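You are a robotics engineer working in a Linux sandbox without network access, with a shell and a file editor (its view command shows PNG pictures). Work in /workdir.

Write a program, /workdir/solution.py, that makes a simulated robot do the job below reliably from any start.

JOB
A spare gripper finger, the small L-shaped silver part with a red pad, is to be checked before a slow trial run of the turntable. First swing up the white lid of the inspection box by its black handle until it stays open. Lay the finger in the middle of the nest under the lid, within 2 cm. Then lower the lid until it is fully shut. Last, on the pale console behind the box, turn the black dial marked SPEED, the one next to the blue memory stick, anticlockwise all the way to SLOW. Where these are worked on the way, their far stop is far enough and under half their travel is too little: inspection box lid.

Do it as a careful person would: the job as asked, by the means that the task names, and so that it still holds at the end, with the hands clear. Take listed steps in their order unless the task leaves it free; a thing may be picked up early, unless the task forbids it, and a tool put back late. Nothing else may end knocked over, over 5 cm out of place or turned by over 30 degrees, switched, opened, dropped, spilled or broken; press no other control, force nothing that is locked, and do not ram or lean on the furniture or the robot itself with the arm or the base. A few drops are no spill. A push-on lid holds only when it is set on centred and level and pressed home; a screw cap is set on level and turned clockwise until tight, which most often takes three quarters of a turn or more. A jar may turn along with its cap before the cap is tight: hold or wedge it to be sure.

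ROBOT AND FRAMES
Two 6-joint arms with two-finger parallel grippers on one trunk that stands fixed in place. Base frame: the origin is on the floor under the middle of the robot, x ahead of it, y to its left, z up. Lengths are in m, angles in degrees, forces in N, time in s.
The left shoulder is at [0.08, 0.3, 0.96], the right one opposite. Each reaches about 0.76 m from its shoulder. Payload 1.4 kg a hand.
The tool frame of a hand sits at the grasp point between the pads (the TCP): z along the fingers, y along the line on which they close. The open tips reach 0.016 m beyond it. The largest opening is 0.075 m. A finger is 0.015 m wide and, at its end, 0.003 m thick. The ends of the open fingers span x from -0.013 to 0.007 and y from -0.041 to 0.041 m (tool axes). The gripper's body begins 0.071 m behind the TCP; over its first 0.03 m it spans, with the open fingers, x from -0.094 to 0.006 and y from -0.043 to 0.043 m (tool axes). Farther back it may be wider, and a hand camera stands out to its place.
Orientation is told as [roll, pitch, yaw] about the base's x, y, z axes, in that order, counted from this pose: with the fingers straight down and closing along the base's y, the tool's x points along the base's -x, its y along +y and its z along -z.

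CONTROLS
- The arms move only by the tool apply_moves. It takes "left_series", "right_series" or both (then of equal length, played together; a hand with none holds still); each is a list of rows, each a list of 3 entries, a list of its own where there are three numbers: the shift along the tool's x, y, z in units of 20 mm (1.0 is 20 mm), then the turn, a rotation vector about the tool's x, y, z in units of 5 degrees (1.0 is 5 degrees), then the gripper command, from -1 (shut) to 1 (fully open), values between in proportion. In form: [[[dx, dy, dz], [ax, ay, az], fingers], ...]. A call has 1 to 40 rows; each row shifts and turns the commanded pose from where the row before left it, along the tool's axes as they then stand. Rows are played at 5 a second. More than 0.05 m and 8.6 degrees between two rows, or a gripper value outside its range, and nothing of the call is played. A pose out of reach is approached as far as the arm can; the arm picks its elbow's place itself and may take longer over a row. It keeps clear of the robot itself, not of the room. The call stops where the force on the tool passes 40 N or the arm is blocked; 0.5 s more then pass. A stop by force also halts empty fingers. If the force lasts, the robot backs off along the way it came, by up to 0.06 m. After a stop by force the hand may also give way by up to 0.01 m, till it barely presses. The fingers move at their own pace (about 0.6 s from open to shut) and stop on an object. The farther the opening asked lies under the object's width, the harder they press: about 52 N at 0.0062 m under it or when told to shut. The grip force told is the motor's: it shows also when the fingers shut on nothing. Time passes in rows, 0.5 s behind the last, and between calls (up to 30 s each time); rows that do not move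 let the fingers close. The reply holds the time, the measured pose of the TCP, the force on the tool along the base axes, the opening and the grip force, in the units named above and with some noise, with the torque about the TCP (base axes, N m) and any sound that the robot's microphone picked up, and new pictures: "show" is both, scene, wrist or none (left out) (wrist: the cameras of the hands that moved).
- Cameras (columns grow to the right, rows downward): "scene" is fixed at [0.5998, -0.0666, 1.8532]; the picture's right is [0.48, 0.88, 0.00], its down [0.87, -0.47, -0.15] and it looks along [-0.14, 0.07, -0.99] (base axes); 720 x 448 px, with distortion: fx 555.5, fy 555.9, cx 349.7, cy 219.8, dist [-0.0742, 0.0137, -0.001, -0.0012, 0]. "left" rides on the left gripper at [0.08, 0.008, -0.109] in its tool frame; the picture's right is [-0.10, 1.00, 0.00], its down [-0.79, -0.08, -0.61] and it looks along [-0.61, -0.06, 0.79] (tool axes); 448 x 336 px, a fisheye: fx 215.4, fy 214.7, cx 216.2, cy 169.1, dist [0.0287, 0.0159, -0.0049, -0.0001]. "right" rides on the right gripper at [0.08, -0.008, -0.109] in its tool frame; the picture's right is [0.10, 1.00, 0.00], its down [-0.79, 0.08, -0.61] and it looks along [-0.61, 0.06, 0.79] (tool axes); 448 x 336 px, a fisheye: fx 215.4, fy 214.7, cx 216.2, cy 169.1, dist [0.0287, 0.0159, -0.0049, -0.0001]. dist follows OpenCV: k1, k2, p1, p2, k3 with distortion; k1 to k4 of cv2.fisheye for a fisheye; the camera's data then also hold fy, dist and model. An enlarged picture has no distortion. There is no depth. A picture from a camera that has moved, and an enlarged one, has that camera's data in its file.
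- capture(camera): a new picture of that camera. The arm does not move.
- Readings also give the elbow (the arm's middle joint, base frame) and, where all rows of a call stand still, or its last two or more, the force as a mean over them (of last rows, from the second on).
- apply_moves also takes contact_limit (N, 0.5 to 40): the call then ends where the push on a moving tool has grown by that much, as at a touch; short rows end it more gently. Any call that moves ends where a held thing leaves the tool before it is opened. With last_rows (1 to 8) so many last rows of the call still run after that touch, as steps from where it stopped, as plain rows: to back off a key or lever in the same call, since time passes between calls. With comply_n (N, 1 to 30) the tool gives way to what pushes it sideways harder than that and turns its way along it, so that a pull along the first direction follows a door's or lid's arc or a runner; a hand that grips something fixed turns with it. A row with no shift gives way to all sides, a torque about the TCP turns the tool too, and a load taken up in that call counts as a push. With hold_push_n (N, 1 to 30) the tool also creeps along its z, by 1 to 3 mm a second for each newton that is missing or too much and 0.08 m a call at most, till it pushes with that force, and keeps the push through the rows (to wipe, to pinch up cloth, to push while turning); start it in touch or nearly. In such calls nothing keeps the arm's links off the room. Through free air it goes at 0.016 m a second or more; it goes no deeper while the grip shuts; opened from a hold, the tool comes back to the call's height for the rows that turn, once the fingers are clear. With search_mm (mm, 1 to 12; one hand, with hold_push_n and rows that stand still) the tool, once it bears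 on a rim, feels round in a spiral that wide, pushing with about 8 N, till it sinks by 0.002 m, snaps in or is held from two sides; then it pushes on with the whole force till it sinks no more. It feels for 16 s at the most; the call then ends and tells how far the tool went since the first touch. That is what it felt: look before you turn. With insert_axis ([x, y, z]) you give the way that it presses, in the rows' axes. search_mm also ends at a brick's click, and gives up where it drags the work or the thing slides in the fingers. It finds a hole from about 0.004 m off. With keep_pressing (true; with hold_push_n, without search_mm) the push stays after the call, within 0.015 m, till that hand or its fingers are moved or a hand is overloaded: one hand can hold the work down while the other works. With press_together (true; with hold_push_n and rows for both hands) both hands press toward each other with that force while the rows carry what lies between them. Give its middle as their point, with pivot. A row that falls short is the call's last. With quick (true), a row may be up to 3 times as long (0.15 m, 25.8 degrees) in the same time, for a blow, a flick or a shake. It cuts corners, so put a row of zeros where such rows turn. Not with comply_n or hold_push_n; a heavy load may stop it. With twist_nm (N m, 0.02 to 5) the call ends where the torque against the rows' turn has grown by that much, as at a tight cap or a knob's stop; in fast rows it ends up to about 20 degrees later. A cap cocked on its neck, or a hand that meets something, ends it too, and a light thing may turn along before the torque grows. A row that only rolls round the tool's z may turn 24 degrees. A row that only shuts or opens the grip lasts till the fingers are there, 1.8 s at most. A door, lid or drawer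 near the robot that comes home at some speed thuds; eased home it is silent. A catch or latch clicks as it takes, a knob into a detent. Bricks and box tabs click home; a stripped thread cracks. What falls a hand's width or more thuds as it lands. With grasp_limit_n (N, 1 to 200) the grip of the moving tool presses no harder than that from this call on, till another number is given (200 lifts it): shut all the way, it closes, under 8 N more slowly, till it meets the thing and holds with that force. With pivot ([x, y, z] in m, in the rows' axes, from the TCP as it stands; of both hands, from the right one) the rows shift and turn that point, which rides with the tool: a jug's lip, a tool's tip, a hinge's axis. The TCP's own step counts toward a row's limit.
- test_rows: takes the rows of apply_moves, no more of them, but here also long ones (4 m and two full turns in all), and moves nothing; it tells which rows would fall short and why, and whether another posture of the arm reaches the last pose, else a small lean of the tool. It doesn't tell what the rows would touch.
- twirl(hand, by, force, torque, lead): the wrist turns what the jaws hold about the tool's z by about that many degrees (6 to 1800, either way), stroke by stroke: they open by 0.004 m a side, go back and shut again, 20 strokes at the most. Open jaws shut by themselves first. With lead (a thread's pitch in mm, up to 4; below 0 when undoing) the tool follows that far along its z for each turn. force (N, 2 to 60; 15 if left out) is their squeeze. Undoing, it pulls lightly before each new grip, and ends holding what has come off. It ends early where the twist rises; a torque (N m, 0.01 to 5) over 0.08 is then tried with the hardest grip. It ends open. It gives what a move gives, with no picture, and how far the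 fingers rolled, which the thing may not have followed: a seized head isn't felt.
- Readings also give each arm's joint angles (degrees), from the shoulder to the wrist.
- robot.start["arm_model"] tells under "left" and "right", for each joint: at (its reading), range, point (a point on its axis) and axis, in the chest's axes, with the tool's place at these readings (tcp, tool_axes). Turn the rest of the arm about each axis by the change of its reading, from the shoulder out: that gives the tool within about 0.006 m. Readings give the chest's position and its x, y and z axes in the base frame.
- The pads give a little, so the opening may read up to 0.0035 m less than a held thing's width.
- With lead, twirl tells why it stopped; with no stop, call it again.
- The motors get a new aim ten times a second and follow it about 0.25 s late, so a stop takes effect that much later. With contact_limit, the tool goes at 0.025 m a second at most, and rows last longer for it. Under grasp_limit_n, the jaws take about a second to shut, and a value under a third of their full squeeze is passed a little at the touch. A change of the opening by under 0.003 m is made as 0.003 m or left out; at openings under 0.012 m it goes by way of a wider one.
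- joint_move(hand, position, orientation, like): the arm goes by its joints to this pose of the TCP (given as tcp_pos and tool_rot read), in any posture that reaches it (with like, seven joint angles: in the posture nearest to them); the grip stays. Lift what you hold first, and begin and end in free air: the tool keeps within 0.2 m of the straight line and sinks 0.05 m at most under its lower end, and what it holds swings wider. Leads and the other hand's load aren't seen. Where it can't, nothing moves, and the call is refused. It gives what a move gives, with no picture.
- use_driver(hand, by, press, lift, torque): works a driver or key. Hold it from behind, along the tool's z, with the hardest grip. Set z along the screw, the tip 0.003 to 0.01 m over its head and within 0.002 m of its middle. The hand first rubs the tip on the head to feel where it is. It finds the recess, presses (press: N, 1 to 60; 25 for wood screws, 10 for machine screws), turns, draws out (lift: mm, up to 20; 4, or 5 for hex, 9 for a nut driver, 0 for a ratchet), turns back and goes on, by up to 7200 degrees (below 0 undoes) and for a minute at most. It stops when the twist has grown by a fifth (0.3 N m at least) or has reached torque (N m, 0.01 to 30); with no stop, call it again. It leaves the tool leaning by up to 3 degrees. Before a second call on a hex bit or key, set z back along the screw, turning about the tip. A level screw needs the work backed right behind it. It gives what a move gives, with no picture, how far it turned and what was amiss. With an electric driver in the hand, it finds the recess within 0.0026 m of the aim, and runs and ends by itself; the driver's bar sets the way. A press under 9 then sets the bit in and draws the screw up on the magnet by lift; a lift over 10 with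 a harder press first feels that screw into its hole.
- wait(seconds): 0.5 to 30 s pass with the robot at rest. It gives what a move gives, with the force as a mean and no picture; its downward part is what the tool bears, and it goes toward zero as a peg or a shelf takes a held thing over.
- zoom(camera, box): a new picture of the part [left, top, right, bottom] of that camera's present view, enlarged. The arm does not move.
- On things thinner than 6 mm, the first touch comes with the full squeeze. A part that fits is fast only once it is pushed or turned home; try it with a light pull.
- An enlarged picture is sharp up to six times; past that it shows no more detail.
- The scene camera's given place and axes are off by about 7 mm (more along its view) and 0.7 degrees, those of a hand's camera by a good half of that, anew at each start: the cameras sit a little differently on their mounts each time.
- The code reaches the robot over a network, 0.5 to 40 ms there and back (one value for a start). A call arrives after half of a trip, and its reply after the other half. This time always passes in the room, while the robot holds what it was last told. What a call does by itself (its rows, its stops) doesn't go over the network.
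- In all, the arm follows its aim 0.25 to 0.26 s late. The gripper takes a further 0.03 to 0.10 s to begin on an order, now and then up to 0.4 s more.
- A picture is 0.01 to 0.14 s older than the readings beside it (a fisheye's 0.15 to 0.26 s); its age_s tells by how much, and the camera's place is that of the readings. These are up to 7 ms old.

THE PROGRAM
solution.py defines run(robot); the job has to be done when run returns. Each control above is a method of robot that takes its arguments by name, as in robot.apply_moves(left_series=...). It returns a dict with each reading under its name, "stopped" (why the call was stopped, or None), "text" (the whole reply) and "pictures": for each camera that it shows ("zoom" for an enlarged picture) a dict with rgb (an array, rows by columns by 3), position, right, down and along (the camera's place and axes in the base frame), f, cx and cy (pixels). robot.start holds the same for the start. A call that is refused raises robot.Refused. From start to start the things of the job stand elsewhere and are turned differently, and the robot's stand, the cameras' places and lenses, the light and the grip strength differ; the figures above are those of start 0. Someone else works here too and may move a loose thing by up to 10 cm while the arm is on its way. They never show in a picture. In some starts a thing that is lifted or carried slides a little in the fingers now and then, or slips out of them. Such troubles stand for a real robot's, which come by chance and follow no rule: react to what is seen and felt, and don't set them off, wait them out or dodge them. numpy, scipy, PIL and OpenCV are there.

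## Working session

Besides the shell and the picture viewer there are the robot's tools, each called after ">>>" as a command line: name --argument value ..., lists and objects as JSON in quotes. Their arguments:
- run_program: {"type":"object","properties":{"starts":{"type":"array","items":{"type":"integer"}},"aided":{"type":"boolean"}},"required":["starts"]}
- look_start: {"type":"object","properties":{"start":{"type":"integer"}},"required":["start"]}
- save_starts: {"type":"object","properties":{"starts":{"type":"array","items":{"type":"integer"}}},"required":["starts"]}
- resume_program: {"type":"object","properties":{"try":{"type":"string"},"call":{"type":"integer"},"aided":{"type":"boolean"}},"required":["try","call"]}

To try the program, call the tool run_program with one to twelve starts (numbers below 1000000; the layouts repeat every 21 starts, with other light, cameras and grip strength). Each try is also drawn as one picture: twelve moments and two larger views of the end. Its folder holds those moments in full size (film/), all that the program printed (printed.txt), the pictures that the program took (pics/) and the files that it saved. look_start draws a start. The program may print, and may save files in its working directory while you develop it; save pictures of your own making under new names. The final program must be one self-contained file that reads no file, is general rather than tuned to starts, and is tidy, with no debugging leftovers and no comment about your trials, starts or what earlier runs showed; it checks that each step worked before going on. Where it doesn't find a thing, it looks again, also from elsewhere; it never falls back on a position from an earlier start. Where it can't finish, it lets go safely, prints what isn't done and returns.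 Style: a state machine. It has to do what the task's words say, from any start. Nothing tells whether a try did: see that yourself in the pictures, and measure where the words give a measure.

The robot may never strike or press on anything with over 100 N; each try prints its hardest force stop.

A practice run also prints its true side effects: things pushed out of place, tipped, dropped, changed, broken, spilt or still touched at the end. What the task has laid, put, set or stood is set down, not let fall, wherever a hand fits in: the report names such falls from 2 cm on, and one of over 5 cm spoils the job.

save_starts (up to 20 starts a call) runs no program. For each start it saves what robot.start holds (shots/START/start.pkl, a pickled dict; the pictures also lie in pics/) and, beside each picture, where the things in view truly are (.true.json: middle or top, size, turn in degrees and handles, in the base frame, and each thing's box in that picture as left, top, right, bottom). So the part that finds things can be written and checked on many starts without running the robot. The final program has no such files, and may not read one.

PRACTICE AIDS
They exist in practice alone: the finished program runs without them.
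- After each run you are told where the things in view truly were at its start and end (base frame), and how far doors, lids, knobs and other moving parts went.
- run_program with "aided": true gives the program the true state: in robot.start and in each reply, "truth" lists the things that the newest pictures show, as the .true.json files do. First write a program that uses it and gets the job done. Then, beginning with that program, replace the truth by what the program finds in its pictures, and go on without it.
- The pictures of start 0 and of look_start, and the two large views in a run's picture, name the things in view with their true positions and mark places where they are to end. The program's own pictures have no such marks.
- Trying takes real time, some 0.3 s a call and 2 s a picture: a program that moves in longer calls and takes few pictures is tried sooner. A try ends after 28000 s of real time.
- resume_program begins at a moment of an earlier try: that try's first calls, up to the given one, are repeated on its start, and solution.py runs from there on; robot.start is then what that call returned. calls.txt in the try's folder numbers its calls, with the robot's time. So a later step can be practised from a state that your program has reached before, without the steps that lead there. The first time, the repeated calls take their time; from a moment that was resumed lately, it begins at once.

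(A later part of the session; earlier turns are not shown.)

```bash
cd /workdir && cat src/f_hand.py src/g_plans.py
```

```text
# ---------------------------------------------------------------- one hand


class Trouble(Exception):
    """A step did not go as it should."""


def zoom_on(robot, name, view, camera, target, size):
    """A new, enlarged picture of that much of the cell around the target."""
    seen = carry(inv(camera), target)
    whole = np.array(view.blind.shape[::-1])
    half = np.minimum(size / 2 * view.focal[0] / np.linalg.norm(seen) * whole / whole[1], whole / 2)
    middle = np.clip(view.pixels(seen), half, whole - half)
    box = np.rint(np.r_[middle - half, middle + half]).astype(int).tolist()
    tile = View(robot.zoom(camera=name, box=box)["pictures"]["zoom"])
    tile.pose = view.pose
    return tile


class Hand:
    """Moves one arm. Goals are true tool poses in the cell frame.

    The readings are off by a little, which the hand's camera measures: the true tool pose is
    inv(cell) @ tool @ error. Each joint trails its aim by its friction, so the aim leads it."""

    def __init__(self, robot, side):
        self.robot, self.side = robot, side
        self.note(robot.start)
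        self.aim, self.lead, self.grip = self.tool, np.zeros(6), MAX_OPENING
        self.cell, self.error, self.looks = None, np.eye(4), 0
        self.mount, self.mount_share = np.eye(4), 0.25

    def note(self, reply):
        self.tool = pose(reply[f"{self.side}_tcp_pos"], rot("xyz", reply[f"{self.side}_tool_rot"]) @ DOWN)
        self.joints = solve_joints(self.side, self.tool)[0][0]
        self.opening = reply[f"{self.side}_opening"]
        self.reply = reply  # DEBUG

    def where(self):
        return inv(self.cell) @ self.tool @ self.error

    def as_read(self, goals):
        return self.cell @ goals @ inv(self.error)

    def joints_for(self, goals):
        return solve_joints(self.side, self.as_read(goals))

    def gaps(self, joints, things, opening=None, spare_jaws=()):
        return clearance(self.side, joints, self.grip if opening is None else opening, self.cell, things, spare_jaws)

    def play(self, aims, **options):
        """Send aims in the base frame as rows."""
        rows = []
        for aim in aims:
            for between in line_between(self.aim, aim, 0.045, 8.0):
                step, self.aim = step_of(inv(self.aim) @ between), between
                rows.append([(step[:3] / 0.02).tolist(), (np.degrees(step[3:]) / 5).tolist(),
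                             2 * self.grip / MAX_OPENING - 1])
        for first in range(0, len(rows), 40):
            reply = self.robot.apply_moves(**{f"{self.side}_series": rows[first:first + 40]}, **options)
            self.note(reply)
            if reply["stopped"]:
                self.aim, self.lead = self.tool, np.zeros(6)
                raise Trouble(f"the {self.side} arm was stopped: {reply['stopped']}")

    def drive(self, way, free=True):
        """Follow joint angles. In free air, where the arm comes to rest tells where its aim lies."""
        aims, before = [], self.joints
        for joints in way:
            moving = np.abs(joints - before) > 0.05
            self.lead = np.where(moving, FRICTION * np.sign(joints - before), self.lead)
            before = np.where(moving, joints, before)
            aims.append(joints + self.lead)
        self.play(link_frames(self.side, aims + aims[-1:])[3])
        if free:
            self.aim = link_frames(self.side, self.joints + self.lead)[3][0]

    def follow(self, goals, free=True):
        joints, spare = self.joints_for(goals)
        if spare.min() < -0.015:
            raise Trouble(f"the way is out of the {self.side} arm's reach")
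        self.drive(joints, free)

    def slide_to(self, goal, step=0.01, free=True):
        self.follow(line_between(self.where(), goal, step, 4.0), free)

    def miss(self, goal):
        return np.linalg.norm(goal[:3, 3] - self.where()[:3, 3])

    def settle(self, goal, within=0.0012):
        for _ in range(3):
            if self.miss(goal) > within:
                self.slide_to(goal)

    def approach(self, goal):
        """Go straight to a goal between things, slowly at the end."""
        start = self.where()
        self.slide_to(start @ nudge(0.75 * step_of(inv(start) @ goal)))
        self.slide_to(goal, 0.005)
        if self.miss(goal) < 0.007:
            self.settle(goal)
        if self.miss(goal) > 0.004:
            raise Trouble(f"something is in the {self.side} hand's way")

    def relax(self):
        """Take the strain off whatever the hand presses on."""
        self.lead = np.zeros(6)
        self.play([self.tool])

    def set_grip(self, opening, squeeze=None):
        self.grip = opening
        self.play([self.aim] * 2, **({} if squeeze is None else {"grasp_limit_n": squeeze}))

    def route_to(self, goal, things):
        """Joint angles along a clear way to the goal's joint angles."""
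        start, random = self.joints, np.random.default_rng(0)
        low, high = np.maximum(JOINT_LOW + 2, [-180, -20, 20, -180, -180, -180]), JOINT_HIGH - 2

        def spread_out(stops, step):
            legs = [np.linspace(a, b, 2 + int(np.abs((b - a) * [1.6, 1.6, 1.2, 1, 1, 0.8]).max() / step))[1:]
                    for a, b in zip(stops, stops[1:])]
            return np.vstack(legs)

        def judge(vias):
            way = spread_out([start, *vias, goal], 5.0)
            gaps = self.gaps(way, things)
            return 0.02 * len(way) + (np.maximum(0.03 - gaps, 0) ** 2).sum() / 0.015**2, gaps.min(), vias

        straight = np.linspace(start, goal, 4)[1:3]
        best = judge(straight)
        if best[1] < 0.025:
            for lift, bend, near in product((6, 14, 24), (0, 15, 30), (0.0, 1.0)):
                vias = np.array([start, goal]) * near + straight * (1 - near) + [0, -lift - bend / 2, bend, -bend / 2, 0, 0]
                best = min(best, judge(np.clip(vias, low, high)), key=lambda way: way[0])
            for width in np.geomspace(14, 3, 60):
                vias = np.clip(best[2] + width * random.standard_normal((2, 6)) * [0.5, 0.5, 1, 1, 1, 1], low, high)
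                best = min(best, judge(vias), key=lambda way: way[0])
        if best[1] < min(0.004, self.gaps([start, goal], things).min() - 0.002):
            raise Trouble(f"no clear way for the {self.side} arm")
        return spread_out([start, *best[2], goal], 5.0)

    def travel(self, goal, things):
        self.drive(self.route_to(self.joints_for(goal)[0][0], things))

    def park(self, things):
        self.grip = MAX_OPENING
        if np.abs(self.joints - PARKED).max() > 3:
            self.drive(self.route_to(PARKED, things))

    def view(self):
        """A picture of the hand's camera, taken at rest, with the hand itself masked."""
        self.note(self.robot.wait(seconds=0.5))
        view = View(self.robot.capture(camera=self.side)["pictures"][self.side])
        in_tool = inv(self.tool) @ view.pose
        if self.opening > MAX_OPENING - 0.001:
            steps, share, _ = fit_outline(view, lambda eye: jaw_outline(), lambda steps: inv(in_tool @ nudge(steps)),
                                          [0.0025] * 3 + [0.005] * 3, (2.5, 1.5), 200)
            if share > self.mount_share:
                self.mount, self.mount_share = nudge(steps), share
        view.pose = view.pose @ self.mount
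        mask_own_hand(view, self.tool, self.opening)
        return view

    def zoom(self, view, target, size):
        tile = zoom_on(self.robot, self.side, view, self.camera(view), target, size)
        mask_own_hand(tile, self.tool, self.opening)
        return tile

    def camera(self, view):
        """The true pose in the cell of the camera that has just taken this view."""
        return self.where() @ inv(self.tool) @ view.pose

    def look(self, outline_at):
        """Measure where the hand truly is from the edges that its camera sees. Returns the view."""
        view = self.view()
        from_tool = inv(view.pose) @ self.tool

        def frames_of(steps):
            return from_tool @ inv(self.tool @ self.error @ nudge(steps[:, :6])) @ self.cell @ flat_nudge(steps[:, 6:])

        spread = ([0.003] * 3 + [0.018] * 3 + [0.002, 0.002, 0.004] if self.looks
                  else [0.003] * 3 + [0.025, 0.025, 0.07] + [0.010, 0.010, 0.012])
        steps, share, _ = fit_outline(view, outline_at, frames_of, spread, tries=900)
        keep('look', self.side, view, self.tool, self.error, self.cell, steps, share, self.opening)  # DEBUG
        note('   look', self.side, (steps[:3]*1000).round(1), np.degrees(steps[3:6]).round(1), (steps[6:8]*1000).round(1), 'share %.2f mount %.2f' % (share, self.mount_share))  # DEBUG
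        if share < 0.25:
            raise Trouble(f"the {self.side} camera does not make out the box and the console")
        self.error, self.cell = self.error @ nudge(steps[:6]), self.cell @ flat_nudge(steps[None, 6:])[0]
        self.looks += 1
        return view

    def choose(self, paths, costs, stages, wanted_gap=0.012, to_beat=np.inf):
        """The cheapest of some paths (paths, stages, 4, 4) that is in reach and clear.

        Each stage is (solids, opening, solids that the jaws may touch). Returns index and cost."""
        joints, spare = self.joints_for(paths)
        joints, spare = joints.reshape(len(paths), -1, 6), spare.reshape(len(paths), -1).min(axis=1)
        costs = np.where(spare > 0.003, costs + (np.maximum(0.02 - spare, 0) / 0.011) ** 2, np.inf)
        best = (None, to_beat)
        order = np.argsort(costs)[:np.isfinite(costs).sum()]
        for first in range(0, min(len(order), 3000), 150):
            some = order[first:first + 150]
            if costs[some[0]] >= best[1]:
                break
            gap = np.min([self.gaps(joints[some, k], *stage) for k, stage in enumerate(stages)], axis=0)
            total = np.where(gap > 0, costs[some] + (2 * np.maximum(1 - gap / wanted_gap, 0)) ** 2, np.inf)
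            if total.min() < best[1]:
                best = (some[total.argmin()], total.min())
        return best


# ---------------------------------------------------------------- choosing poses


def grid(*ranges):
    """All combinations of the values, as one column vector for each range."""
    return np.array(list(product(*ranges)), float).T[:, :, None]


def look_pose(hand, target, things, distance=0.2):
    """A clear pose from which the hand's camera has the target in the free part of its picture."""
    heading, pitch, roll, above, reach = grid(range(-90, 91, 15), (5, 20, 35, 50), (-60, -30, 0, 30, 60),
                                              (12, 20, 28), (0.85, 1.0, 1.2))
    axes = rot("z", heading) @ rot("y", -pitch) @ DOWN @ rot("z", roll)
    sight = axes @ rot("y", above - 37.6) @ [0, 0, 1]
    goals = pose(target - reach * distance * sight - axes @ [0.08, 0, -0.109], axes)
    costs = (4 * (1 + sight[:, 2]) + (np.abs(above - 20) / 16 + np.abs(roll) / 120 + 2 * np.abs(reach - 1))[:, 0]
             + np.abs(hand.joints_for(goals)[0][:, 4] - 90) / 60)
    index, _ = hand.choose(goals[:, None], costs, [(things, MAX_OPENING, ())], 0.045)
    if index is None:
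        raise Trouble(f"the {hand.side} hand has no place to look from")
    return goals[index]


HANDLE_OPENING = 0.038


def handle_pose(angle, along, pitch, lean_shut, lean_open, back=0.0):
    """The tool on the handle's bar at a lid angle, or drawn back from it.

    The jaws' plane holds the bar. The tool is pitched along it, and leans about it from one angle
    at the shut lid to another at the open lid."""
    lean = rot("x", -(lean_shut + (lean_open - lean_shut) * angle / LID_TRAVEL))
    on_bar = carry(lid_frame(angle), HANDLE + along * np.array([1.0, 0.0, 0.0]))
    return pose(on_bar + lean @ [-0.4 * back, 0.0, back - 0.003], lean @ rot("y", -pitch) @ DOWN)


def plan_handle(hand):
    """How this hand best holds the handle through the lid's swing, and the cost of it."""
    holds = grid((-0.022, -0.008), range(15, 80, 5), range(-30, 51, 10), range(-60, -19, 10))
    along, pitch, lean_shut, lean_open = holds
    steps = [(0, 0.05), (0, 0), (30, 0), (60, 0), (LID_TRAVEL, 0), (LID_TRAVEL, 0.05)]
    paths = np.stack([handle_pose(angle, *holds, back) for angle, back in steps], axis=1)
    costs = pitch / 30 + np.abs(lean_shut - 30) / 50 + np.abs(lean_open + 45) / 40 - 15 * along
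    stages = [(solids(angle), HANDLE_OPENING if angle in (0, LID_TRAVEL) else 0.01, ("handle",)) for angle, _ in steps]
    index, cost = hand.choose(paths, costs[:, 0], stages, 0.010)
    return (None if index is None else holds[:, index, 0]), cost


# Where the finger can be pinched, in its own frame: place, closing axis, width, cost.
PINCHES = [((-0.0225, 0.0, 0.0), (0, 1, 0), 0.030, 0.0), ((0.002, 0.009, 0.0), (0, 1, 0), 0.012, 1.5),
           ((0.0, 0.007, 0.0), (1, 0, 0), 0.055, 2.0), ((-0.005, 0.009, 0.0), (0, 0, 1), 0.016, 0.0)]
FLOORS = ("bench", "base")
HOVER = pose((0, 0, 0.055))
CARRY_HEIGHT = 0.841  # of the finger's underside, over the box


@dataclass
class Transfer:
    """How the finger goes into the nest: the tool where it takes it and where it lays it down."""
    take: np.ndarray
    lay: np.ndarray
    width: float
    opening: float
    cost: float


def plan_transfer(hand, finger):
    """The best way for this hand to bring the finger into the nest, and the cost of it."""
    support, takes = support_height(finger[:3, 3]), []
    for (place, axis, width, cost), flip, skew, pitch in product(
            PINCHES, (-90, 90), (0, -10, 10, -20, 20), (-15, 0, 10, 20, 25, 30, 35, 40, 43, 46, 49)):
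        closing = finger[:3, :3] @ axis
        if abs(closing[2]) < 0.5:
            axes = rot("z", np.degrees(np.arctan2(closing[1], closing[0])) + flip + skew) @ rot("y", -pitch) @ DOWN
            tcp = carry(finger, place) - axes @ [0, 0, 0.010]
            tcp[2] = support + 0.0025 - min((axes @ [x, 0, TIP])[2] for x in (-0.006, 0.007))
            takes.append((pose(tcp, axes), width, cost + (max(pitch, 25) / 40) ** 4 + (skew / 12) ** 2, skew))
    best = None
    for width, margin in product({take[1] for take in takes}, (0.011, 0.006)):
        tools, _, costs, skews = (np.array(column) for column in zip(*[take for take in takes if take[1] == width]))
        index, heading, aside = grid(range(len(tools)), range(-80, 21, 10), (0.0, 0.004, 0.008))
        index = index[:, 0].astype(int)
        take, turn = tools[index], heading - np.degrees(np.arctan2(-tools[index, 0, 1:2], tools[index, 1, 1:2]))
        middle = NEST + aside * [0, 1, 0] + [0, 0, finger[2, 3] - support]
        lay = pose(middle, rot("z", turn)) @ pose(-finger[:3, 3]) @ take
        laid = pose(middle, rot("z", turn + skews[index, None]) @ finger[:3, :3])
        to_pins = np.min([distance_to(solid, carry(inv(laid), PINS)).min(axis=1) for solid in FINGER_BLOCKS], axis=0)
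        total = (costs[index] + (margin < 0.01) + 90 * aside[:, 0] + np.abs((turn[:, 0] + 180) % 360 - 180) / 200
                 + (np.maximum(0.014 - to_pins, 0) / 0.005) ** 2)
        opening, things = min(width + 2 * margin, MAX_OPENING), solids(LID_TRAVEL)
        stages = [(things, opening, FLOORS)] * 2 + [(things, min(width + 0.012, opening), FLOORS)] * 2
        k, cost = hand.choose(np.stack([HOVER @ take, take, HOVER @ lay, lay], axis=1), total, stages, 0.010,
                              np.inf if best is None else best.cost)
        if k is not None:
            best = Transfer(take[k], lay[k], width, opening, cost)
    return best, np.inf if best is None else best.cost


def carry_path(start, end, below):
    """Tool poses that keep a held thing, whose underside is that far below the TCP, low over
    the bench and just clear of the box."""
    step = step_of(pose(axes=end[:3, :3] @ start[:3, :3].T))
    share = np.linspace(0, 1, 2 + int(max(np.linalg.norm(end[:3, 3] - start[:3, 3]) / 0.012, np.linalg.norm(step) / 0.08)))
    places = start[:3, 3] + share[:, None] * (end[:3, 3] - start[:3, 3])
    things, low = solids(0.0), np.c_[places[:, :2], np.full(len(places), BENCH_TOP)]
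    near = np.min([distance_to(things[name], low) for name in ("base", "screws", "plates")], axis=0)
    places[:, 2] = below + np.interp(np.minimum.accumulate(near), [0.055, 0.085], [CARRY_HEIGHT, BENCH_TOP + 0.015])
    return pose(places, nudge(share[:, None] * step)[:, :3, :3] @ start[:3, :3])


DIAL_OPENING = 0.028
DIAL_HOVER = 0.028


def dial_pose(setting, pitch_mid, pitch_slow, lean_mid, lean_slow, back=0.0):
    """The tool on the dial's bar at a setting, or drawn back from it. It is pitched along the bar
    and leans about it, by angles that change between the middle setting and SLOW."""
    share = setting / 50
    leaning = rot("z", SLOW_HEADING - setting) @ rot("x", lean_slow + (lean_mid - lean_slow) * share)
    axes = leaning @ rot("y", -pitch_slow - (pitch_mid - pitch_slow) * share) @ DOWN
    return pose(DIAL - axes @ [0, 0, 0.009] + leaning @ [0, 0, 0.002 + back], axes)


def plan_dial(hand, setting):
    """How this hand best turns the dial to SLOW, and the cost of it. Where its wrist is short of
    room it comes down askew, so that the closing jaws turn the dial the first part of the way."""
    skew, *hold = grid(range(0, 21, 5), range(10, 56, 5), range(20, 51, 5), range(-10, 41, 5), (-5, 0, 5))
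    start = np.maximum(setting - skew, 0)
    steps = [(start, DIAL_HOVER), (start, 0), (start / 2, 0), (0 * start - 8, 0), (0 * start, DIAL_HOVER)]
    paths = np.stack([dial_pose(angle, *hold, back) for angle, back in steps], axis=1)
    costs = sum((value / scale) ** 2 for value, scale in zip(
        (skew, hold[0], hold[0] - hold[1], hold[2], hold[3]), (14, 50, 25, 20, 10)))
    things = {name: solid for name, solid in solids(0.0).items() if name != "dial"}
    stages = [(things, opening, ("console",)) for opening in (DIAL_OPENING, DIAL_OPENING, 0.009, 0.009, DIAL_OPENING)]
    index, cost = hand.choose(paths, costs[:, 0], stages)
    return (None if index is None else np.r_[start[index], [values[index, 0] for values in hold]]), cost
```

```bash
cd /workdir && cat src/h_job.py tools/debug.py tools/show.py tools/e3.py
```

```text
# ---------------------------------------------------------------- the job


class State(Enum):
    SURVEY = "find the inspection box and the console"
    OPEN_LID = "swing the lid open"
    FIND_FINGER = "find the spare finger"
    TAKE_FINGER = "pick up the finger"
    LAY_FINGER = "lay the finger in the nest"
    SHUT_LID = "shut the lid"
    TURN_DIAL = "turn the SPEED dial to SLOW"
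    CLEAR = "take the hands clear"
    DONE = "done"


FINGER_SHARE = 0.33
SEARCH_PLACES = np.array([(x, y, BENCH_TOP) for x in np.arange(-0.12, 0.30, 0.02) for y in np.arange(-0.04, 0.38, 0.02)])


class Job:
    """Each state has a method of its name, which checks its own work and returns the next state."""

    def __init__(self, robot):
        self.robot = robot
        self.hands = [Hand(robot, side) for side in SIGN]
        self.scene, self.scene_camera = View(robot.start["pictures"]["scene"]), None
        self.lid, self.finger = 0.0, None
        self.carrier, self.transfer, self.below = None, None, 0.0

    def things(self):
        things = solids(self.lid)
        if self.finger is not None:
            things["finger"] = block(-0.028, 0.028, -0.015, 0.015, -FINGER_HALF, FINGER_HALF, self.finger)
        return things

    def outline(self, eye):
        return cell_outline(eye, self.lid)

    def park(self, but=None):
        for hand in self.hands:
            if hand is not but:
                hand.park(self.things())

    def best_hand(self, planner):
        """The hand that does a step best. The other one is taken out of its way."""
        hand = min(self.hands, key=lambda hand: planner(hand)[1])
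        self.park(but=hand)
        return hand

    def plan(self, hand, planner):
        plan, _ = planner(hand)
        note('  plan', hand.side, _, plan if isinstance(plan, np.ndarray) else plan and (plan.width, plan.opening, desc(plan.take), desc(plan.lay)))  # DEBUG
        if plan is None:
            raise Trouble("it is out of reach")
        return plan

    def sight(self, hand, target, distance):
        """Bring the hand's camera over the target and measure the hand there. Returns the view."""
        hand.grip = MAX_OPENING
        hand.travel(look_pose(hand, target, self.things(), distance), self.things())
        return hand.look(self.outline)

    def survey(self):
        guess = guess_cell(self.scene)
        cell, camera, share = (None, None, 0.0) if guess is None else fit_scene(self.scene, guess, self.lid)
        note('  scene share %.2f' % share)  # DEBUG
        if share < 0.25:
            raise Trouble("the box and the console are not in view")
        self.scene_camera = camera
        for hand in self.hands:
            hand.cell = cell
        return State.OPEN_LID

    def measure_lid(self, hand, view):
        angle = fit_lid(view, hand.camera(view), self.lid)
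        if angle is None:
            raise Trouble("the lid is not in view")
        self.lid = angle

    def swing_lid(self, goal):
        hand = self.best_hand(plan_handle)
        self.measure_lid(hand, self.sight(hand, carry(lid_frame(self.lid), [0.0, 0.0, 0.865]), 0.24))
        hold = self.plan(hand, plan_handle)
        hand.grip = HANDLE_OPENING
        hand.travel(handle_pose(self.lid, *hold, 0.05), self.things())
        hand.look(self.outline)
        hand.approach(handle_pose(self.lid, *hold))
        hand.set_grip(0.0, 18)
        log(hand, 'handle')  # DEBUG
        if not 0.006 < hand.opening < 0.018:
            raise Trouble("the jaws missed the handle")
        way = np.sign(goal - LID_TRAVEL / 2)
        angles = goal - way * np.r_[np.arange(92, 19, -4), np.arange(17, 6, -2), np.arange(6, -3.6, -0.5)]
        hand.follow(handle_pose(angles[way * (angles - self.lid) > 0, None], *hold), free=False)
        log(hand, 'swung')  # DEBUG
        self.lid = goal
        hand.relax()
        hand.set_grip(HANDLE_OPENING)
        hand.slide_to(handle_pose(goal, *hold, 0.055))
        self.measure_lid(hand, hand.look(self.outline))

    def open_lid(self):
        self.swing_lid(LID_TRAVEL)
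        if self.lid < LID_TRAVEL - 8:
            raise Trouble(f"the lid stays at {self.lid:.0f} degrees")
        return State.FIND_FINGER

    def shut_lid(self):
        self.swing_lid(0.0)
        if self.lid > 1.5:
            raise Trouble(f"the lid stays {self.lid:.0f} degrees open")
        return State.TURN_DIAL

    def search(self, view, camera, zoom, near):
        """Go through enlarged parts of a view, from a likely place outward, for the finger's pose."""
        places = SEARCH_PLACES[np.argsort(np.linalg.norm(SEARCH_PLACES - near, axis=1))]
        places = places[view.sees(view.pixels(carry(inv(camera), places)))]
        while len(places):
            tile = zoom(places[0], 0.21)
            finger, share = search_finger(tile, camera, red_places(tile, camera)[:4])
            keep('tile', tile, camera, finger, share)  # DEBUG
            note('   tile', places[0].round(2), 'share %.2f' % share, None if finger is None else desc_finger(finger))  # DEBUG
            if share > FINGER_SHARE:
                return finger
            places = places[1:][~tile.sees(tile.pixels(carry(inv(camera), places[1:])), 50)]
        return None

    def search_with_hand(self, hand, view, near):
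        return self.search(view, hand.camera(view), lambda place, size: hand.zoom(view, place, size), near)

    def find_finger(self):
        near = np.array([0.06, 0.2, BENCH_TOP]) if self.finger is None else self.finger[:3, 3]
        self.park()
        self.finger = self.search(self.scene, self.scene_camera, lambda place, size: zoom_on(
            self.robot, "scene", self.scene, self.scene_camera, place, size), near)
        for target in (near, (0.0, 0.06, BENCH_TOP), (-0.04, 0.26, BENCH_TOP), (0.16, 0.24, BENCH_TOP)):
            if self.finger is None:
                self.finger = self.search_with_hand(self.hands[0], self.sight(self.hands[0], np.array(target), 0.22), target)
        if self.finger is None:
            raise Trouble("it is nowhere in view")
        return State.SHUT_LID if np.linalg.norm(self.finger[:2, 3] - NEST[:2]) < 0.013 else State.TAKE_FINGER

    def finger_still_there(self, hand, view):
        """Look closely where the finger was seen, and bring its pose up to date."""
        tile = hand.zoom(view, self.finger[:3, 3], 0.11)
        finger, share = fit_finger(tile, hand.camera(view), self.finger)
        keep('close', tile, hand.camera(view), finger, share)  # DEBUG
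        note('   close share %.2f' % share, desc_finger(finger))  # DEBUG
        if share > FINGER_SHARE:
            self.finger = finger
        return share > FINGER_SHARE

    def take_finger(self):
        def planner(hand):
            return plan_transfer(hand, self.finger)

        hand = self.best_hand(planner)
        view = self.sight(hand, (2 * self.finger[:3, 3] + NEST) / 3, 0.22)
        if not self.finger_still_there(hand, view):
            raise Trouble("the finger is no longer where it was")
        transfer = self.plan(hand, planner)
        hand.grip = transfer.opening
        hand.travel(HOVER @ transfer.take, self.things())
        before = self.finger
        view = hand.look(lambda eye: np.vstack([self.outline(eye), moved(before, finger_outline(carry(inv(before), eye)))]))
        if not self.finger_still_there(hand, view):
            raise Trouble("the finger is no longer where it was")
        transfer.take = self.finger @ inv(before) @ transfer.take
        hand.approach(transfer.take)
        log(hand, 'at finger')  # DEBUG
        keep('bottom', hand.view(), hand.tool, hand.where(), self.finger)  # DEBUG
        hand.set_grip(0.0, 30)
        log(hand, 'gripped')  # DEBUG
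        if abs(hand.opening - transfer.width) > 0.005:
            raise Trouble("the jaws missed the finger")
        self.carrier, self.transfer = hand, transfer
        self.below = hand.where()[2, 3] - support_height(self.finger[:3, 3])
        return State.LAY_FINGER

    def lay_finger(self):
        hand, transfer = self.carrier, self.transfer
        lay = transfer.lay @ inv(transfer.take) @ hand.where()
        path = carry_path(hand.where(), lay, self.below)
        hand.slide_to(path[0])
        log(hand, 'lifted')  # DEBUG
        hand.follow(path[1:])
        log(hand, 'carried')  # DEBUG
        self.finger = transfer.lay @ inv(transfer.take) @ self.finger
        if abs(hand.opening - transfer.width) > 0.007:
            raise Trouble("the finger slipped out of the jaws")
        hand.look(self.outline)
        hand.settle(path[-1])
        hand.slide_to(pose((0, 0, -0.003)) @ lay, 0.004, free=False)
        log(hand, 'down')  # DEBUG
        hand.set_grip(min(hand.opening + 0.012, MAX_OPENING))
        self.carrier = None
        hand.slide_to(HOVER @ hand.where())
        return State.FIND_FINGER

    def measure_dial(self, hand, view):
        tile = hand.zoom(view, DIAL, 0.08)
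        keep('dial', tile, hand.camera(view))  # DEBUG
        setting = fit_dial(tile, hand.camera(view))
        if setting is None:
            raise Trouble("the dial is not in view")
        return setting

    def turn_dial(self):
        hand = self.best_hand(lambda hand: plan_dial(hand, 50))
        setting = self.measure_dial(hand, self.sight(hand, DIAL, 0.2))
        start, *hold = self.plan(hand, lambda hand: plan_dial(hand, max(setting, 0)))
        hand.grip = DIAL_OPENING
        hand.travel(dial_pose(start, *hold, DIAL_HOVER), self.things())
        hand.look(self.outline)
        hand.approach(dial_pose(start, *hold))
        log(hand, 'at dial')  # DEBUG
        hand.set_grip(0.0, 15)
        log(hand, 'gripped')  # DEBUG
        if not 0.004 < hand.opening < 0.02:
            raise Trouble("the jaws missed the dial")
        hand.follow(dial_pose(np.linspace(start, -6, 20)[1:, None], *hold), free=False)
        log(hand, 'turned')  # DEBUG
        hand.relax()
        hand.set_grip(DIAL_OPENING)
        hand.slide_to(dial_pose(0, *hold, DIAL_HOVER))
        setting = self.measure_dial(hand, self.sight(hand, DIAL, 0.2))
        if setting > 3:
            raise Trouble(f"the dial stays {setting:.0f} degrees short of SLOW")
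        return State.CLEAR

    def clear(self):
        self.park()
        return State.DONE

    def let_go(self):
        """Set down what is carried, open the jaws and draw the hands back."""
        for hand in self.hands:
            if hand.cell is None or np.abs(hand.joints - PARKED).max() < 3:
                continue
            if hand is self.carrier and hand.opening > 0.006:
                down = hand.where()
                down[2, 3] = support_height(down[:3, 3]) + self.below
                hand.slide_to(down, 0.004, free=False)
            if hand.grip == 0:
                hand.set_grip(min(hand.opening + 0.018, MAX_OPENING))
            self.carrier = None
            here = hand.where()
            hand.slide_to(pose(0.03 * unit([0, 0, 1] - here[:3, 2])) @ here)


RETRY = {State.TAKE_FINGER: State.FIND_FINGER, State.LAY_FINGER: State.FIND_FINGER}
ATTEMPTS = 5


def run(robot):
    job, state, failures = Job(robot), State.SURVEY, Counter()
    while state is not State.DONE:
        note(state.name, job.hands[0].reply['clock'], job.hands[1].reply['clock'])  # DEBUG
        try:
            state = getattr(job, state.name.lower())()
        except (Trouble, robot.Refused) as trouble:
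            print(f"Could not {state.value}: {trouble}")
            failures[state] += 1
            job.let_go()
            if failures[state] == ATTEMPTS:
                job.park()
                break
            state = RETRY.get(state, state)
    dump()  # DEBUG

import pickle, copy
KEPT=[];LINES=[]
def note(*a): LINES.append(' '.join(str(x) for x in a))
def keep(*a):
    b=[]
    for x in a:
        if isinstance(x,View):
            x=dict(x.__dict__,_slopes={})
        b.append(x)
    KEPT.append(b)
def unkeep(d):
    v=View.__new__(View);v.__dict__.update(d);v._slopes={};return v
def dump():
    pickle.dump(KEPT,open('kept.pkl','wb'));open('log.txt','w').write('\n'.join(LINES)+'\n')
def desc(T):
    R=T[:3,:3];return 'hd %.0f pitch %.0f'%(np.degrees(np.arctan2(-R[0,1],R[1,1])),np.degrees(np.arcsin(-R[2,0])))
def desc_finger(F): return '%s yaw %.0f up %.0f'%((F[:3,3]*1000).round(1),np.degrees(np.arctan2(F[1,0],F[0,0])),F[2,2])
def log(h,tag):
    W=h.where();r=h.reply
    note('  ',tag,'t',r.get('clock'),'at',(W[:3,3]*1000).round(1),desc(W),'aim-tool',((h.aim-h.tool)[:3,3]*1000).round(0),'F',r[h.side+'_ft_force'],'T',r[h.side+'_wrist_torque'],'open',h.opening,'gf',r[h.side+'_grasp_force'],[l for l in r['text'].split('\n') if 'sound' in l or 'heard' in l])
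_run=run
def run(robot):
    try: _run(robot)
    except Exception:
        import traceback;note(traceback.format_exc());raise
    finally: dump()
import sys;sys.path.insert(0,'/workdir/tools')
from cur import *
from t7 import overlay
from PIL import Image
def load(run): return pickle.load(open(f'/workdir/runs/{run}/kept.pkl','rb'))
def look_cam(k):
    _,side,v,tool,err,cell,steps,share,op=k[:9]
    v=unkeep(v);F=inv(v.pose)@tool@inv(tool@err@nudge(steps[:6]))@cell@flat_nudge(steps[None,6:])[0]
    return v,F
def sheet(ims,cols,path='/workdir/view/a.png'):
    h=max(i.shape[0] for i in ims);w=max(i.shape[1] for i in ims)
    ims=[np.pad(i,((0,h-i.shape[0]),(0,w-i.shape[1]),(0,0))) for i in ims]
    while len(ims)%cols: ims.append(0*ims[0])
    Image.fromarray(np.vstack([np.hstack(ims[k:k+cols]) for k in range(0,len(ims),cols)])).save(path)
def label(im,t):
    im=np.ascontiguousarray(im);cv2.putText(im,t,(5,18),0,0.55,(255,255,0),1);return im

def stations(hand,things,targets,n):
    rnd=np.random.default_rng(3);out=[]
    for target in targets:
        heading,pitch,roll,above,dist=grid(range(-90,91,15),(0,15,30,45,60),(-90,-60,-30,0,30,60,90),(18,),(0.17,0.24))
        axes=rot("z",heading)@rot("y",-pitch)@DOWN@rot("z",roll)
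        sight=axes@rot("y",above-37.6)@[0,0,1]
        G=pose(np.array(target)-dist*sight-axes@[0.08,0,-0.109],axes)
        q,sp=hand.joints_for(G);ok=np.where((sp>0.02)&(np.abs(q[:,4]-90)<55)&(sight[:,2]<-0.3))[0]
        ok=ok[hand.gaps(q[ok],things,0.075)>0.035]
        if not len(ok): continue
        pick=[ok[np.argmin(sight[ok,2])]]
        for _ in range(n-1): pick.append(ok[np.argmax(np.min(np.linalg.norm(sight[ok][:,None]-sight[pick],axis=2),axis=1))])
        out+=list(G[pick])
    return out
def run(robot):
    job=Job(robot);job.survey();job.park();D=[]
    def scene():
        tiles=[zoom_on(robot,'scene',job.scene,job.scene_camera,np.array([x,y,0.85]),0.19) for x,y in ((0,0.03),(0,-0.13),(0,-0.28),(0.2,-0.26),(-0.05,0.28))]
        D.append(dict(side='scene',lid=job.lid,cam=job.scene_camera,views=[dict(t.__dict__,_slopes={}) for t in tiles]))
    def tour(hand,targets,n):
        job.sight(hand,np.array([0,0,0.86]),0.24)
        for G in stations(hand,job.things(),targets,n):
            try:
                hand.travel(G,job.things());robot.wait(seconds=1.0);v=hand.view()
            except Trouble as e: note(e);continue
            tiles=[View(robot.zoom(camera=hand.side,box=[x,y,x+130,y+130])['pictures']['zoom']) for x,y in ((40,20),(155,0),(270,20))]
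            for t in tiles: t.pose=v.pose;mask_own_hand(t,hand.tool,hand.opening)
            D.append(dict(side=hand.side,lid=job.lid,cam=hand.camera(v),tool=hand.tool,joints=hand.joints,views=[dict(t.__dict__,_slopes={}) for t in [v]+tiles]))
        job.park()
    scene()
    L,R=job.hands
    tour(L,[(0,0.04,0.85)],4);tour(R,[(0,-0.08,0.86),(-0.01,-0.28,0.87)],3)
    try: job.open_lid()
    except Trouble as e: note(e)
    job.lid=95.0;job.park();scene()
    tour(L,[(0,0.02,0.85)],3);tour(R,[(0,-0.13,0.88)],3)
    pickle.dump(D,open('data.pkl','wb'));dump()
```

```bash
cd /workdir && ls shots/4 shots/4/pics runs/014_start4 | head -60; cat shots/4/pics/*scene*.true.json | head -c 5000; cat tools/t9.py | head -30; cat tools/t7.py | head -40; cat tools/exp_hand.py
```

```text
runs/014_start4:
calls.txt
data.pkl
film
film.png
kept.pkl
log.txt
pics
printed.txt
solution.py

shots/4:
pics
start.pkl

shots/4/pics:
000_left.json
000_left.png
000_left.true.json
000_right.json
000_right.png
000_right.true.json
000_scene.json
000_scene.png
000_scene.true.json
{"time_s": 0.0, "things": [{"name": "inspection box lid", "centre": [0.59, 0.066, 0.874], "handles": [[0.59, 0.105, 0.921]], "moves": "turns", "axis": [1.0, 0.0, 0.0], "pivot": [0.59, -0.001, 0.837], "now": -0.0, "shut_open": [0.0, 95.0], "box": [298, 147, 371, 236]}, {"name": "gripper finger", "centre": [0.592, 0.317, 0.808], "size": [0.03, 0.055, 0.016], "yaw": -90.0, "tilt": 0, "foot_top_z": [0.8, 0.816], "box": [188, 185, 206, 215]}, {"name": "speed dial", "centre": [0.582, -0.256, 0.872], "handles": [[0.582, -0.256, 0.879]], "moves": "turns", "axis": [0.0, 0.0, -1.0], "pivot": [0.582, -0.256, 0.861], "now": 50.0, "shut_open": [0.0, 100.0], "box": [503, 187, 528, 203]}, {"name": "check button", "centre": [0.54, 0.153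, 0.831], "handles": [[0.54, 0.153, 0.834]], "moves": "slides", "axis": [0.0, 0.0, -1.0], "now": -0.0, "shut_open": [0.0, 0.003], "box": [277, 217, 290, 230]}, {"name": "memory stick", "centre": [0.52, -0.256, 0.89], "size": [0.019, 0.009, 0.056], "yaw": -180.0, "tilt": 0, "foot_top_z": [0.862, 0.918], "box": [515, 215, 528, 233]}, {"name": "save button", "centre": [0.528, -0.145, 0.863], "handles": [[0.528, -0.145, 0.866]], "moves": "slides", "axis": [0.0, 0.0, -1.0], "now": -0.0, "shut_open": [0.0, 0.003], "box": [446, 219, 459, 231]}, {"name": "reset button", "centre": [0.58, -0.145, 0.863], "handles": [[0.58, -0.145, 0.866]], "moves": "slides", "axis": [0.0, 0.0, -1.0], "now": -0.0, "shut_open": [0.0, 0.003], "box": [444, 190, 457, 202]}, {"name": "direction dial", "centre": [0.664, -0.256, 0.872], "handles": [[0.664, -0.256, 0.879]], "moves": "turns", "axis": [0.0, 0.0, -1.0], "pivot": [0.664, -0.256, 0.861], "now": 0.0, "shut_open": [0.0, 90.0], "box": [501, 139, 521, 160]}, {"name": "home button", "centre": [0.632, -0.145, 0.863], "handles": [[0.632, -0.145, 0.866]], "moves": "slides", "axis": [0.0, 0.0, -1.0], "now": -0.0, "shut_open": [0.0, 0.003], "box": [444, 162, 456, 175]}, {"name": "socket screw", "centre": [0.722, 0.145, 0.805], "size": [0.012, 0.013, 0.038], "yaw": 68.0, "tilt": 94, "foot_top_z": [0.798, 0.813], "box": [281, 129, 302, 141]}, {"name": "socket screw", "centre": [0.728, 0.078, 0.805], "size": [0.012, 0.013, 0.038], "yaw": -112.0, "tilt": 94, "foot_top_z": [0.798, 0.813], "box": [317, 128, 337, 139]}, {"name": "start button", "centre": [0.684, -0.145, 0.863], "handles": [[0.684, -0.145, 0.866]], "moves": "slides", "axis": [0.0, 0.0, -1.0], "now": -0.0, "shut_open": [0.0, 0.003], "box": [442, 136, 454, 148]}, {"name": "mode dial", "centre": [0.741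, -0.256, 0.872], "handles": [[0.741, -0.256, 0.879]], "moves": "turns", "axis": [0.0, 0.0, -1.0], "pivot": [0.741, -0.256, 0.861], "now": 0.0, "shut_open": [0.0, 90.0], "box": [498, 100, 517, 121]}]}import sys;sys.path.insert(0,'/workdir/tools')
from cur import *
np.set_printoptions(suppress=True,linewidth=200)
CELLS={'a':pose([.59,.016,0]),'b':pose([.59,.066,0]),'c':pose([.59,.116,0]),'d':pose([.64,.066,0]),'e':pose([.64,.116,0]),'f':pose([.37,.535,0],rot('z',45))}
if __name__=='__main__':
  A=np.linspace(0,95,5)
  for n,cell in CELLS.items():
    for side in SIGN:
        P=np.array(list(product((-0.025,-0.01,0.005),range(10,80,5),range(-30,61,10),range(-60,1,10),(-15,0,15))),float)
        slack=np.full(len(P),9.);Q=[]
        for a in A:
            lam=P[:,2]+(P[:,3]-P[:,2])*a/95
            R=rot('x',-lam[:,None])@rot('z',P[:,4:5])@rot('y',-P[:,1:2])@DOWN
            p=carry(lid_frame(a),HANDLE+P[:,:1]*[1,0,0])
            q,s=solve_joints(side,cell@pose(p,R));slack=np.minimum(slack,s);Q.append(q)
        ok=np.where(slack>0.012)[0];gap=np.full(len(ok),9.)
        if not len(ok): print(n,side,'none');continue
        for a,q in zip(A,Q):
            S=solids(a);S={k:S[k] for k in('bench','lid','handle','console','base','stick','right post','left post','buttons')}
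            gap=np.minimum(gap,clearance(side,q[ok],0.03,cell,S,('handle',)))
        Pk=P[ok]
        cost=Pk[:,1]/30+np.abs(Pk[:,2]-40)/40+np.abs(Pk[:,3]+40)/40+np.abs(Pk[:,4])/15+np.maximum(0,0.012-gap)*300
        for i in np.argsort(cost)[:2]: print(n,side,len(ok),Pk[i],'gap %.3f slack %.3f cost %.2f'%(gap[i],slack[ok][i],cost[i]))
import sys;sys.path.insert(0,'/workdir/tools')
from cur import *
import time
from PIL import Image
def overlay(view,outline,frame,scale=1,col=(255,0,0)):
    im=cv2.resize((255*(view.rgb/255.)**0.7).astype(np.uint8),None,fx=scale,fy=scale,interpolation=cv2.INTER_CUBIC)
    px=view.pixels(carry(frame,outline[:,:3]));ok=view.sees(px)
    for u in px[ok]: cv2.circle(im,tuple(np.rint((u+.5)*scale-.5).astype(int).tolist()),0 if scale<2 else 1,col,-1)
    return im
if __name__=='__main__':
  cell=pose([0.59,0.066,0]);res={}
  for s in (4,8):
    out=pickle.load(open(f'/workdir/runs/009_start{s}/out.pkl','rb'));ims=[];res[s]=[]
    for o in out:
        v=View(o['w']);T=read_pose(o['r'],o['side']);mask_own_hand(v,T,0.075)
        t=time.time()
        fo=lambda X: inv(v.pose)@T@inv(nudge(X))@inv(T)@cell
        x,share,cov=fit_outline(v,lambda eye:cell_outline(eye,0),fo,[.008]*3+[.05]*3)
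        F=fo(x[None])[0]
        Tt=T@nudge(x)
        print(s,o['side'],'d',((Tt-T)[:3,3]*1000).round(1),'r',np.degrees(x[3:]).round(1),'share %.2f'%share,'sd',(np.sqrt(np.diag(cov))[:3]*1000).round(1),'%.1fs'%(time.time()-t))
        ims.append(overlay(v,cell_outline(inv(F)[:3,3],0),F));res[s].append((o['side'],o['r'][o['side']+'_joint angles'],T,Tt,share,cov,o['cmd']))
    if s==4: Image.fromarray(np.vstack([np.hstack(ims[k:k+3]) for k in (0,3,15)])).save('/workdir/view/a.png')
  pickle.dump(res,open('/workdir/tools/err.pkl','wb'))
import pickle
def read_pose(r,side): return pose(r[side+'_tcp_pos'],rot('xyz',r[side+'_tool_rot'])@DOWN)
def tool_at(p,az,tilt,roll): return pose(p,rot('z',az)@rot('y',-tilt)@DOWN@rot('z',roll))
class XHand:
    def __init__(s,robot,side):
        s.robot=robot;s.side=side;s.r=robot.start;s.cmd=read_pose(s.r,side);s.g=1.0
    def play(s,path,**kw):
        rows=[]
        for T in path:
            st=step_of(inv(s.cmd)@T);s.cmd=T
            rows.append([(st[:3]/0.02).tolist(),(np.degrees(st[3:])/5).tolist(),s.g])
        for i in range(0,len(rows),40):
            s.r=s.robot.apply_moves(**{s.side+'_series':rows[i:i+40]},**kw)
        return s.r
    def go(s,T,step=0.03,turn=7.0,**kw): return s.play(line_between(s.cmd,T,step,turn),**kw)
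    def now(s): return read_pose(s.r,s.side)
    def log(s,tag=''):
        N=s.now()
        print(tag,'t',s.r.get('clock'),'err',((N[:3,3]-s.cmd[:3,3])*1000).round(1),np.degrees(step_of(N@inv(s.cmd))[3:]).round(1),'F',s.r[s.side+'_ft_force'],'open',s.r[s.side+'_opening'],s.r['stopped'] or '')
def szoom(robot,X,h):
    v=View(robot.start['pictures']['scene']);cx,cy=v.pixels(carry(inv(v.pose),X))
    w=h*1.6;cx=np.clip(cx,w,720-w);cy=np.clip(cy,h,448-h)
    return robot.zoom(camera='scene',box=[int(cx-w),int(cy-h),int(cx+w),int(cy+h)])['pictures']['zoom']
def true_cell(things):
    l=[t for t in things if t['name']=='inspection box lid'][0]
    return pose([l['pivot'][0],l['pivot'][1],0],rot('z',np.round(np.degrees(np.arctan2(l['axis'][1],l['axis'][0])))))@pose([0,0.067,0])
```

```bash
cd /workdir && cat runs/013_start107/log.txt; cat runs/013_start115/log.txt
```

```text
SURVEY 0.0 0.0
  scene share 0.51
OPEN_LID 0.0 0.0
   look right [-0.9 -0.7 -1.4] [1.1 0.7 0.8] [0.8 9.1] share 0.31 mount 0.29
   lid 1.2 share 0.22
  plan right 4.430690324703173 [-2.2e-02  7.5e+01 -3.0e+01 -5.0e+01]
   look right [1.2 1.  0.4] [-0.4 -0.7 -0.2] [-0.  -0.7] share 0.29 mount 0.29
   handle t 35.6 at [-20.3  36.8 922.2] hd 0 pitch 57 aim-tool [ 1. -2.  8.] F [1.2, 0.7, -0.4] T [-0.01, -0.53, 0.49] open 0.0106 gf 19.5 []
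   swung t 45.9 at [ -23.7 -151.8  950.5] hd 5 pitch 36 aim-tool [  1. -13. -32.] F [-4.9, -1.7, 5.6] T [-0.01, 0.6, -0.02] open 0.0105 gf 18.3 []
   look right [ 3.  -0.2  1.7] [-0.4 -0.6  1.1] [-0.4 -1.1] share 0.20 mount 0.29
OPEN_LID 8.2 54.0
   look right [-0.8 -1.6 -0.1] [0.2 0.6 0.4] [-0.5  0.5] share 0.27 mount 0.31
   lid 88.9 share 0.23
  plan right 4.46073834305245 [-2.2e-02  7.5e+01 -3.0e+01 -5.0e+01]
   look right [ 2.3 -2.2  3.6] [-1.2 -1.   1. ] [-1.3 -0.4] share 0.19 mount 0.31
OPEN_LID 8.2 73.9
   look right [-0.6 -0.4  0.2] [-0.1  0.3  0.1] [-0.3  0. ] share 0.34 mount 0.32
   lid 88.9 share 0.24
  plan right 4.525058926957068 [-2.2e-02  7.5e+01 -3.0e+01 -6.0e+01]
   look right [ 3.6 -0.2  3.6] [-0.7 -1.1  0.1] [-1.1 -1.6] share 0.20 mount 0.32
OPEN_LID 8.2 95.6
   look right [ 2.9 -2.8  1.9] [0.2 0.  0.1] [-0.4  1.1] share 0.34 mount 0.33
   lid 12.3 share 0.24
  plan right 4.431788166667365 [-2.2e-02  7.5e+01 -3.0e+01 -5.0e+01]
   look right [-4.5  2.4  0.8] [-0.5 -0.2  0.3] [-0.9  0.1] share 0.05 mount 0.33
OPEN_LID 8.2 116.4
   look right [-2.6  3.8 -6.3] [-0.4 -0.3  0.4] [ 2.1 -0.7] share 0.23 mount 0.33
SURVEY 0.0 0.0
  scene share 0.44
OPEN_LID 0.0 0.0
   look right [ 0.9 -4.5  6.7] [ 1.7  0.1 -1.7] [-10.2  12.2] share 0.31 mount 0.42
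   lid 0.0 share 0.30
  plan right 2.983777381949707 [-8.0e-03  7.5e+01  2.0e+01 -5.0e+01]
   look right [ 2.8  4.  -0.4] [-0.5  0.  -1. ] [ 0.5 -1.3] share 0.27 mount 0.42
OPEN_LID 8.0 33.3
   look right [-0.5 -2.8  0.6] [ 0.5 -0.2  0.8] [0.1 1. ] share 0.34 mount 0.44
   lid 0.0 share 0.32
  plan right 2.9133135990398715 [-8.0e-03  5.5e+01 -1.0e+01 -5.0e+01]
   look right [-0.6  0.7  0.3] [-0.2  0.6 -0.7] [-0.3 -0.3] share 0.35 mount 0.44
   handle t 55.2 at [ -5.8  37.4 919.9] hd 0 pitch 54 aim-tool [ 0.  1. -7.] F [-5.1, -5.8, 0.4] T [0.04, -0.12, -0.09] open 0.0099 gf 21.6 []
   swung t 65.5 at [  -6.4 -160.7  936.8] hd 1 pitch 30 aim-tool [ -3.  -4. -17.] F [-0.5, 0.7, 4.3] T [0.06, 0.33, -0.1] open 0.0099 gf 21.5 []
   look right [ 1.8  2.5 -2. ] [0.  0.2 0.2] [ 1.2 -0.8] share 0.22 mount 0.44
OPEN_LID 8.0 74.9
   look right [-0.4  2.  -1.4] [-0.9  0.4  1.1] [ 0.6 -0.7] share 0.39 mount 0.46
   lid 95.0 share 0.25
  plan right 2.823527258214146 [-8.e-03  4.e+01 -3.e+01 -4.e+01]
   look right [ 1.1 -1.6  1.5] [ 0.3 -0.9 -0.2] [-0.  0.] share 0.32 mount 0.46
   handle t 103.4 at [  -6.2 -155.7  932.1] hd 0 pitch 29 aim-tool [-1. -3. -6.] F [-0.7, -0.3, 0.3] T [-0.09, 0.03, -0.04] open 0.0099 gf 23.5 []
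   swung t 105.7 at [  -6.3 -156.5  931.8] hd 1 pitch 29 aim-tool [ -3.  -8. -13.] F [4.7, 1.9, 3.0] T [-0.08, 0.12, -0.19] open 0.0099 gf 23.0 []
   look right [ 0.8 -0.2  0.8] [ 0.1 -0.1 -0. ] [ 0.1 -0.3] share 0.33 mount 0.46
   lid 94.9 share 0.31
FIND_FINGER 8.0 110.7
   tile [0.06 0.2  0.8 ] share 0.45 [ 57.2 180.  808. ] yaw 0 up 1
TAKE_FINGER 8.0 119.2
   look left [1.5 1.8 5.5] [-0.7  0.1  3.1] [1.8 5.2] share 0.40 mount 0.42
   close share 0.29 [ 59.8 182.2 808. ] yaw 0 up 1
FIND_FINGER 135.1 119.2
   tile [0.06 0.18 0.8 ] share 0.43 [ 57.2 180.  808. ] yaw 0 up 1
TAKE_FINGER 140.0 119.2
   look left [0.7 0.2 3.7] [-1.  -0.2  0.5] [-0.4  0.1] share 0.52 mount 0.44
   close share 0.35 [ 58.3 180.1 808. ] yaw -0 up 1
  plan left 1.2107995929042827 (0.03, 0.052, 'hd -0 pitch 35', 'hd -60 pitch 35')
   look left [ 1.1 -6.6  0.5] [-0.2  2.8 -1.2] [0.3 2.9] share 0.31 mount 0.44
   close share 0.42 [ 59.3 180.1 808. ] yaw 1 up 1
   at finger t 164.7 at [ 31.7 180.3 819.9] hd 1 pitch 35 aim-tool [-1.  1. -6.] F [-3.0, -1.0, 1.2] T [0.03, 0.01, 0.06] open 0.0519 gf 0.1 []
   gripped t 167.8 at [ 32.7 180.7 818.9] hd 1 pitch 35 aim-tool [-2.  1. -5.] F [1.5, 0.1, -0.1] T [0.02, 0.04, 0.02] open 0.0293 gf 26.0 []
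LAY_FINGER 167.8 119.2
   lifted t 169.4 at [ 30.7 182.1 847.8] hd 1 pitch 35 aim-tool [2. 1. 9.] F [0.5, -0.5, -3.2] T [-0.01, -0.08, 0.04] open 0.0293 gf 26.5 []
   carried t 173.1 at [-10.2  18.6 860.4] hd -60 pitch 35 aim-tool [-2. -2. -6.] F [-8.4, 2.6, -1.7] T [0.01, -0.08, 0.03] open 0.0293 gf 25.9 []
   look left [ 2.   7.8 -1.3] [ 2.8  1.1 -1.3] [-2.5 -2.7] share 0.36 mount 0.44
   down t 179.5 at [ -6.9  17.3 846.1] hd -60 pitch 37 aim-tool [ -7.   2. -15.] F [3.5, -0.5, 2.3] T [-0.01, 0.12, 0.05] open 0.0293 gf 26.0 []
FIND_FINGER 182.5 119.2
   tile [0.  0.  0.8] share 0.43 [  6.9  -3.7 832. ] yaw -61 up 1
SHUT_LID 186.9 119.2
   look right [-1.1  1.6 -2.2] [-0.4  0.6 -0. ] [ 0.5 -0.5] share 0.40 mount 0.48
   lid 94.9 share 0.35
  plan right 2.8046038228449093 [-8.e-03  4.e+01 -3.e+01 -4.e+01]
   look right [-0.3 -0.7  0.9] [ 0.4 -0.5 -0.1] [-0.4  0.1] share 0.31 mount 0.48
   handle t 217.4 at [  -7.8 -154.5  932.6] hd 1 pitch 29 aim-tool [ -3.  -3. -10.] F [0.4, 0.1, 1.0] T [0.0, 0.06, -0.04] open 0.0099 gf 16.3 []
   swung t 227.7 at [ -9.4  47.8 914.3] hd 0 pitch 34 aim-tool [  0.  -1. -10.] F [-2.2, -3.1, 0.2] T [-0.08, 0.1, 0.13] open 0.0093 gf 15.1 ['heard: thud']
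   look right [ 1.3 -2.   0.6] [ 0.5  0.4 -0.3] [0.3 0.5] share 0.36 mount 0.48
   lid 0.1 share 0.32
TURN_DIAL 186.9 233.1
   look right [-3.1  4.4 -3.4] [-1.2  0.2  0.2] [ 0.4 -2.7] share 0.35 mount 0.48
   dial 50.3 share 0.39
  plan right 0.8034765585607828 [45.32173807 25.         30.         10.          0.        ]
   look right [-2.8 -3.5  1.2] [0.6 0.1 0.1] [1.4 1.5] share 0.34 mount 0.48
TURN_DIAL 186.9 264.3
   look right [-0.2  2.4 -1.2] [-0.5  0.2 -0.4] [ 0.6 -1. ] share 0.37 mount 0.48
   dial 49.8 share 0.40
  plan right 0.81405663239882 [49.81220389 20.         30.         10.          0.        ]
   look right [-0.1 -1.1  2.3] [ 0.6 -0.4  0.2] [0.3 0.4] share 0.38 mount 0.48
   at dial t 295.1 at [ -10.8 -317.9  888.4] hd -90 pitch 20 aim-tool [-1.  2. -6.] F [-4.1, -1.2, -1.9] T [-0.01, 0.01, 0.01] open 0.0267 gf 0.0 []
   gripped t 297.2 at [  -8.9 -318.   893.1] hd -90 pitch 20 aim-tool [ -3.   2. -10.] F [3.5, 1.2, 2.5] T [-0.01, 0.06, -0.03] open 0.0101 gf 29.6 []
   turned t 301.7 at [ -11.1 -317.4  895.3] hd -37 pitch 31 aim-tool [-1.  0. -0.] F [-1.3, 0.9, -2.6] T [0.05, -0.09, -0.55] open 0.0096 gf 26.9 ['heard: click']
   look right [ 0.3 -1.  -0.9] [-0.7  0.3  0.1] [0.1 0.3] share 0.38 mount 0.48
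   dial -0.9 share 0.37
CLEAR 186.9 311.1
```

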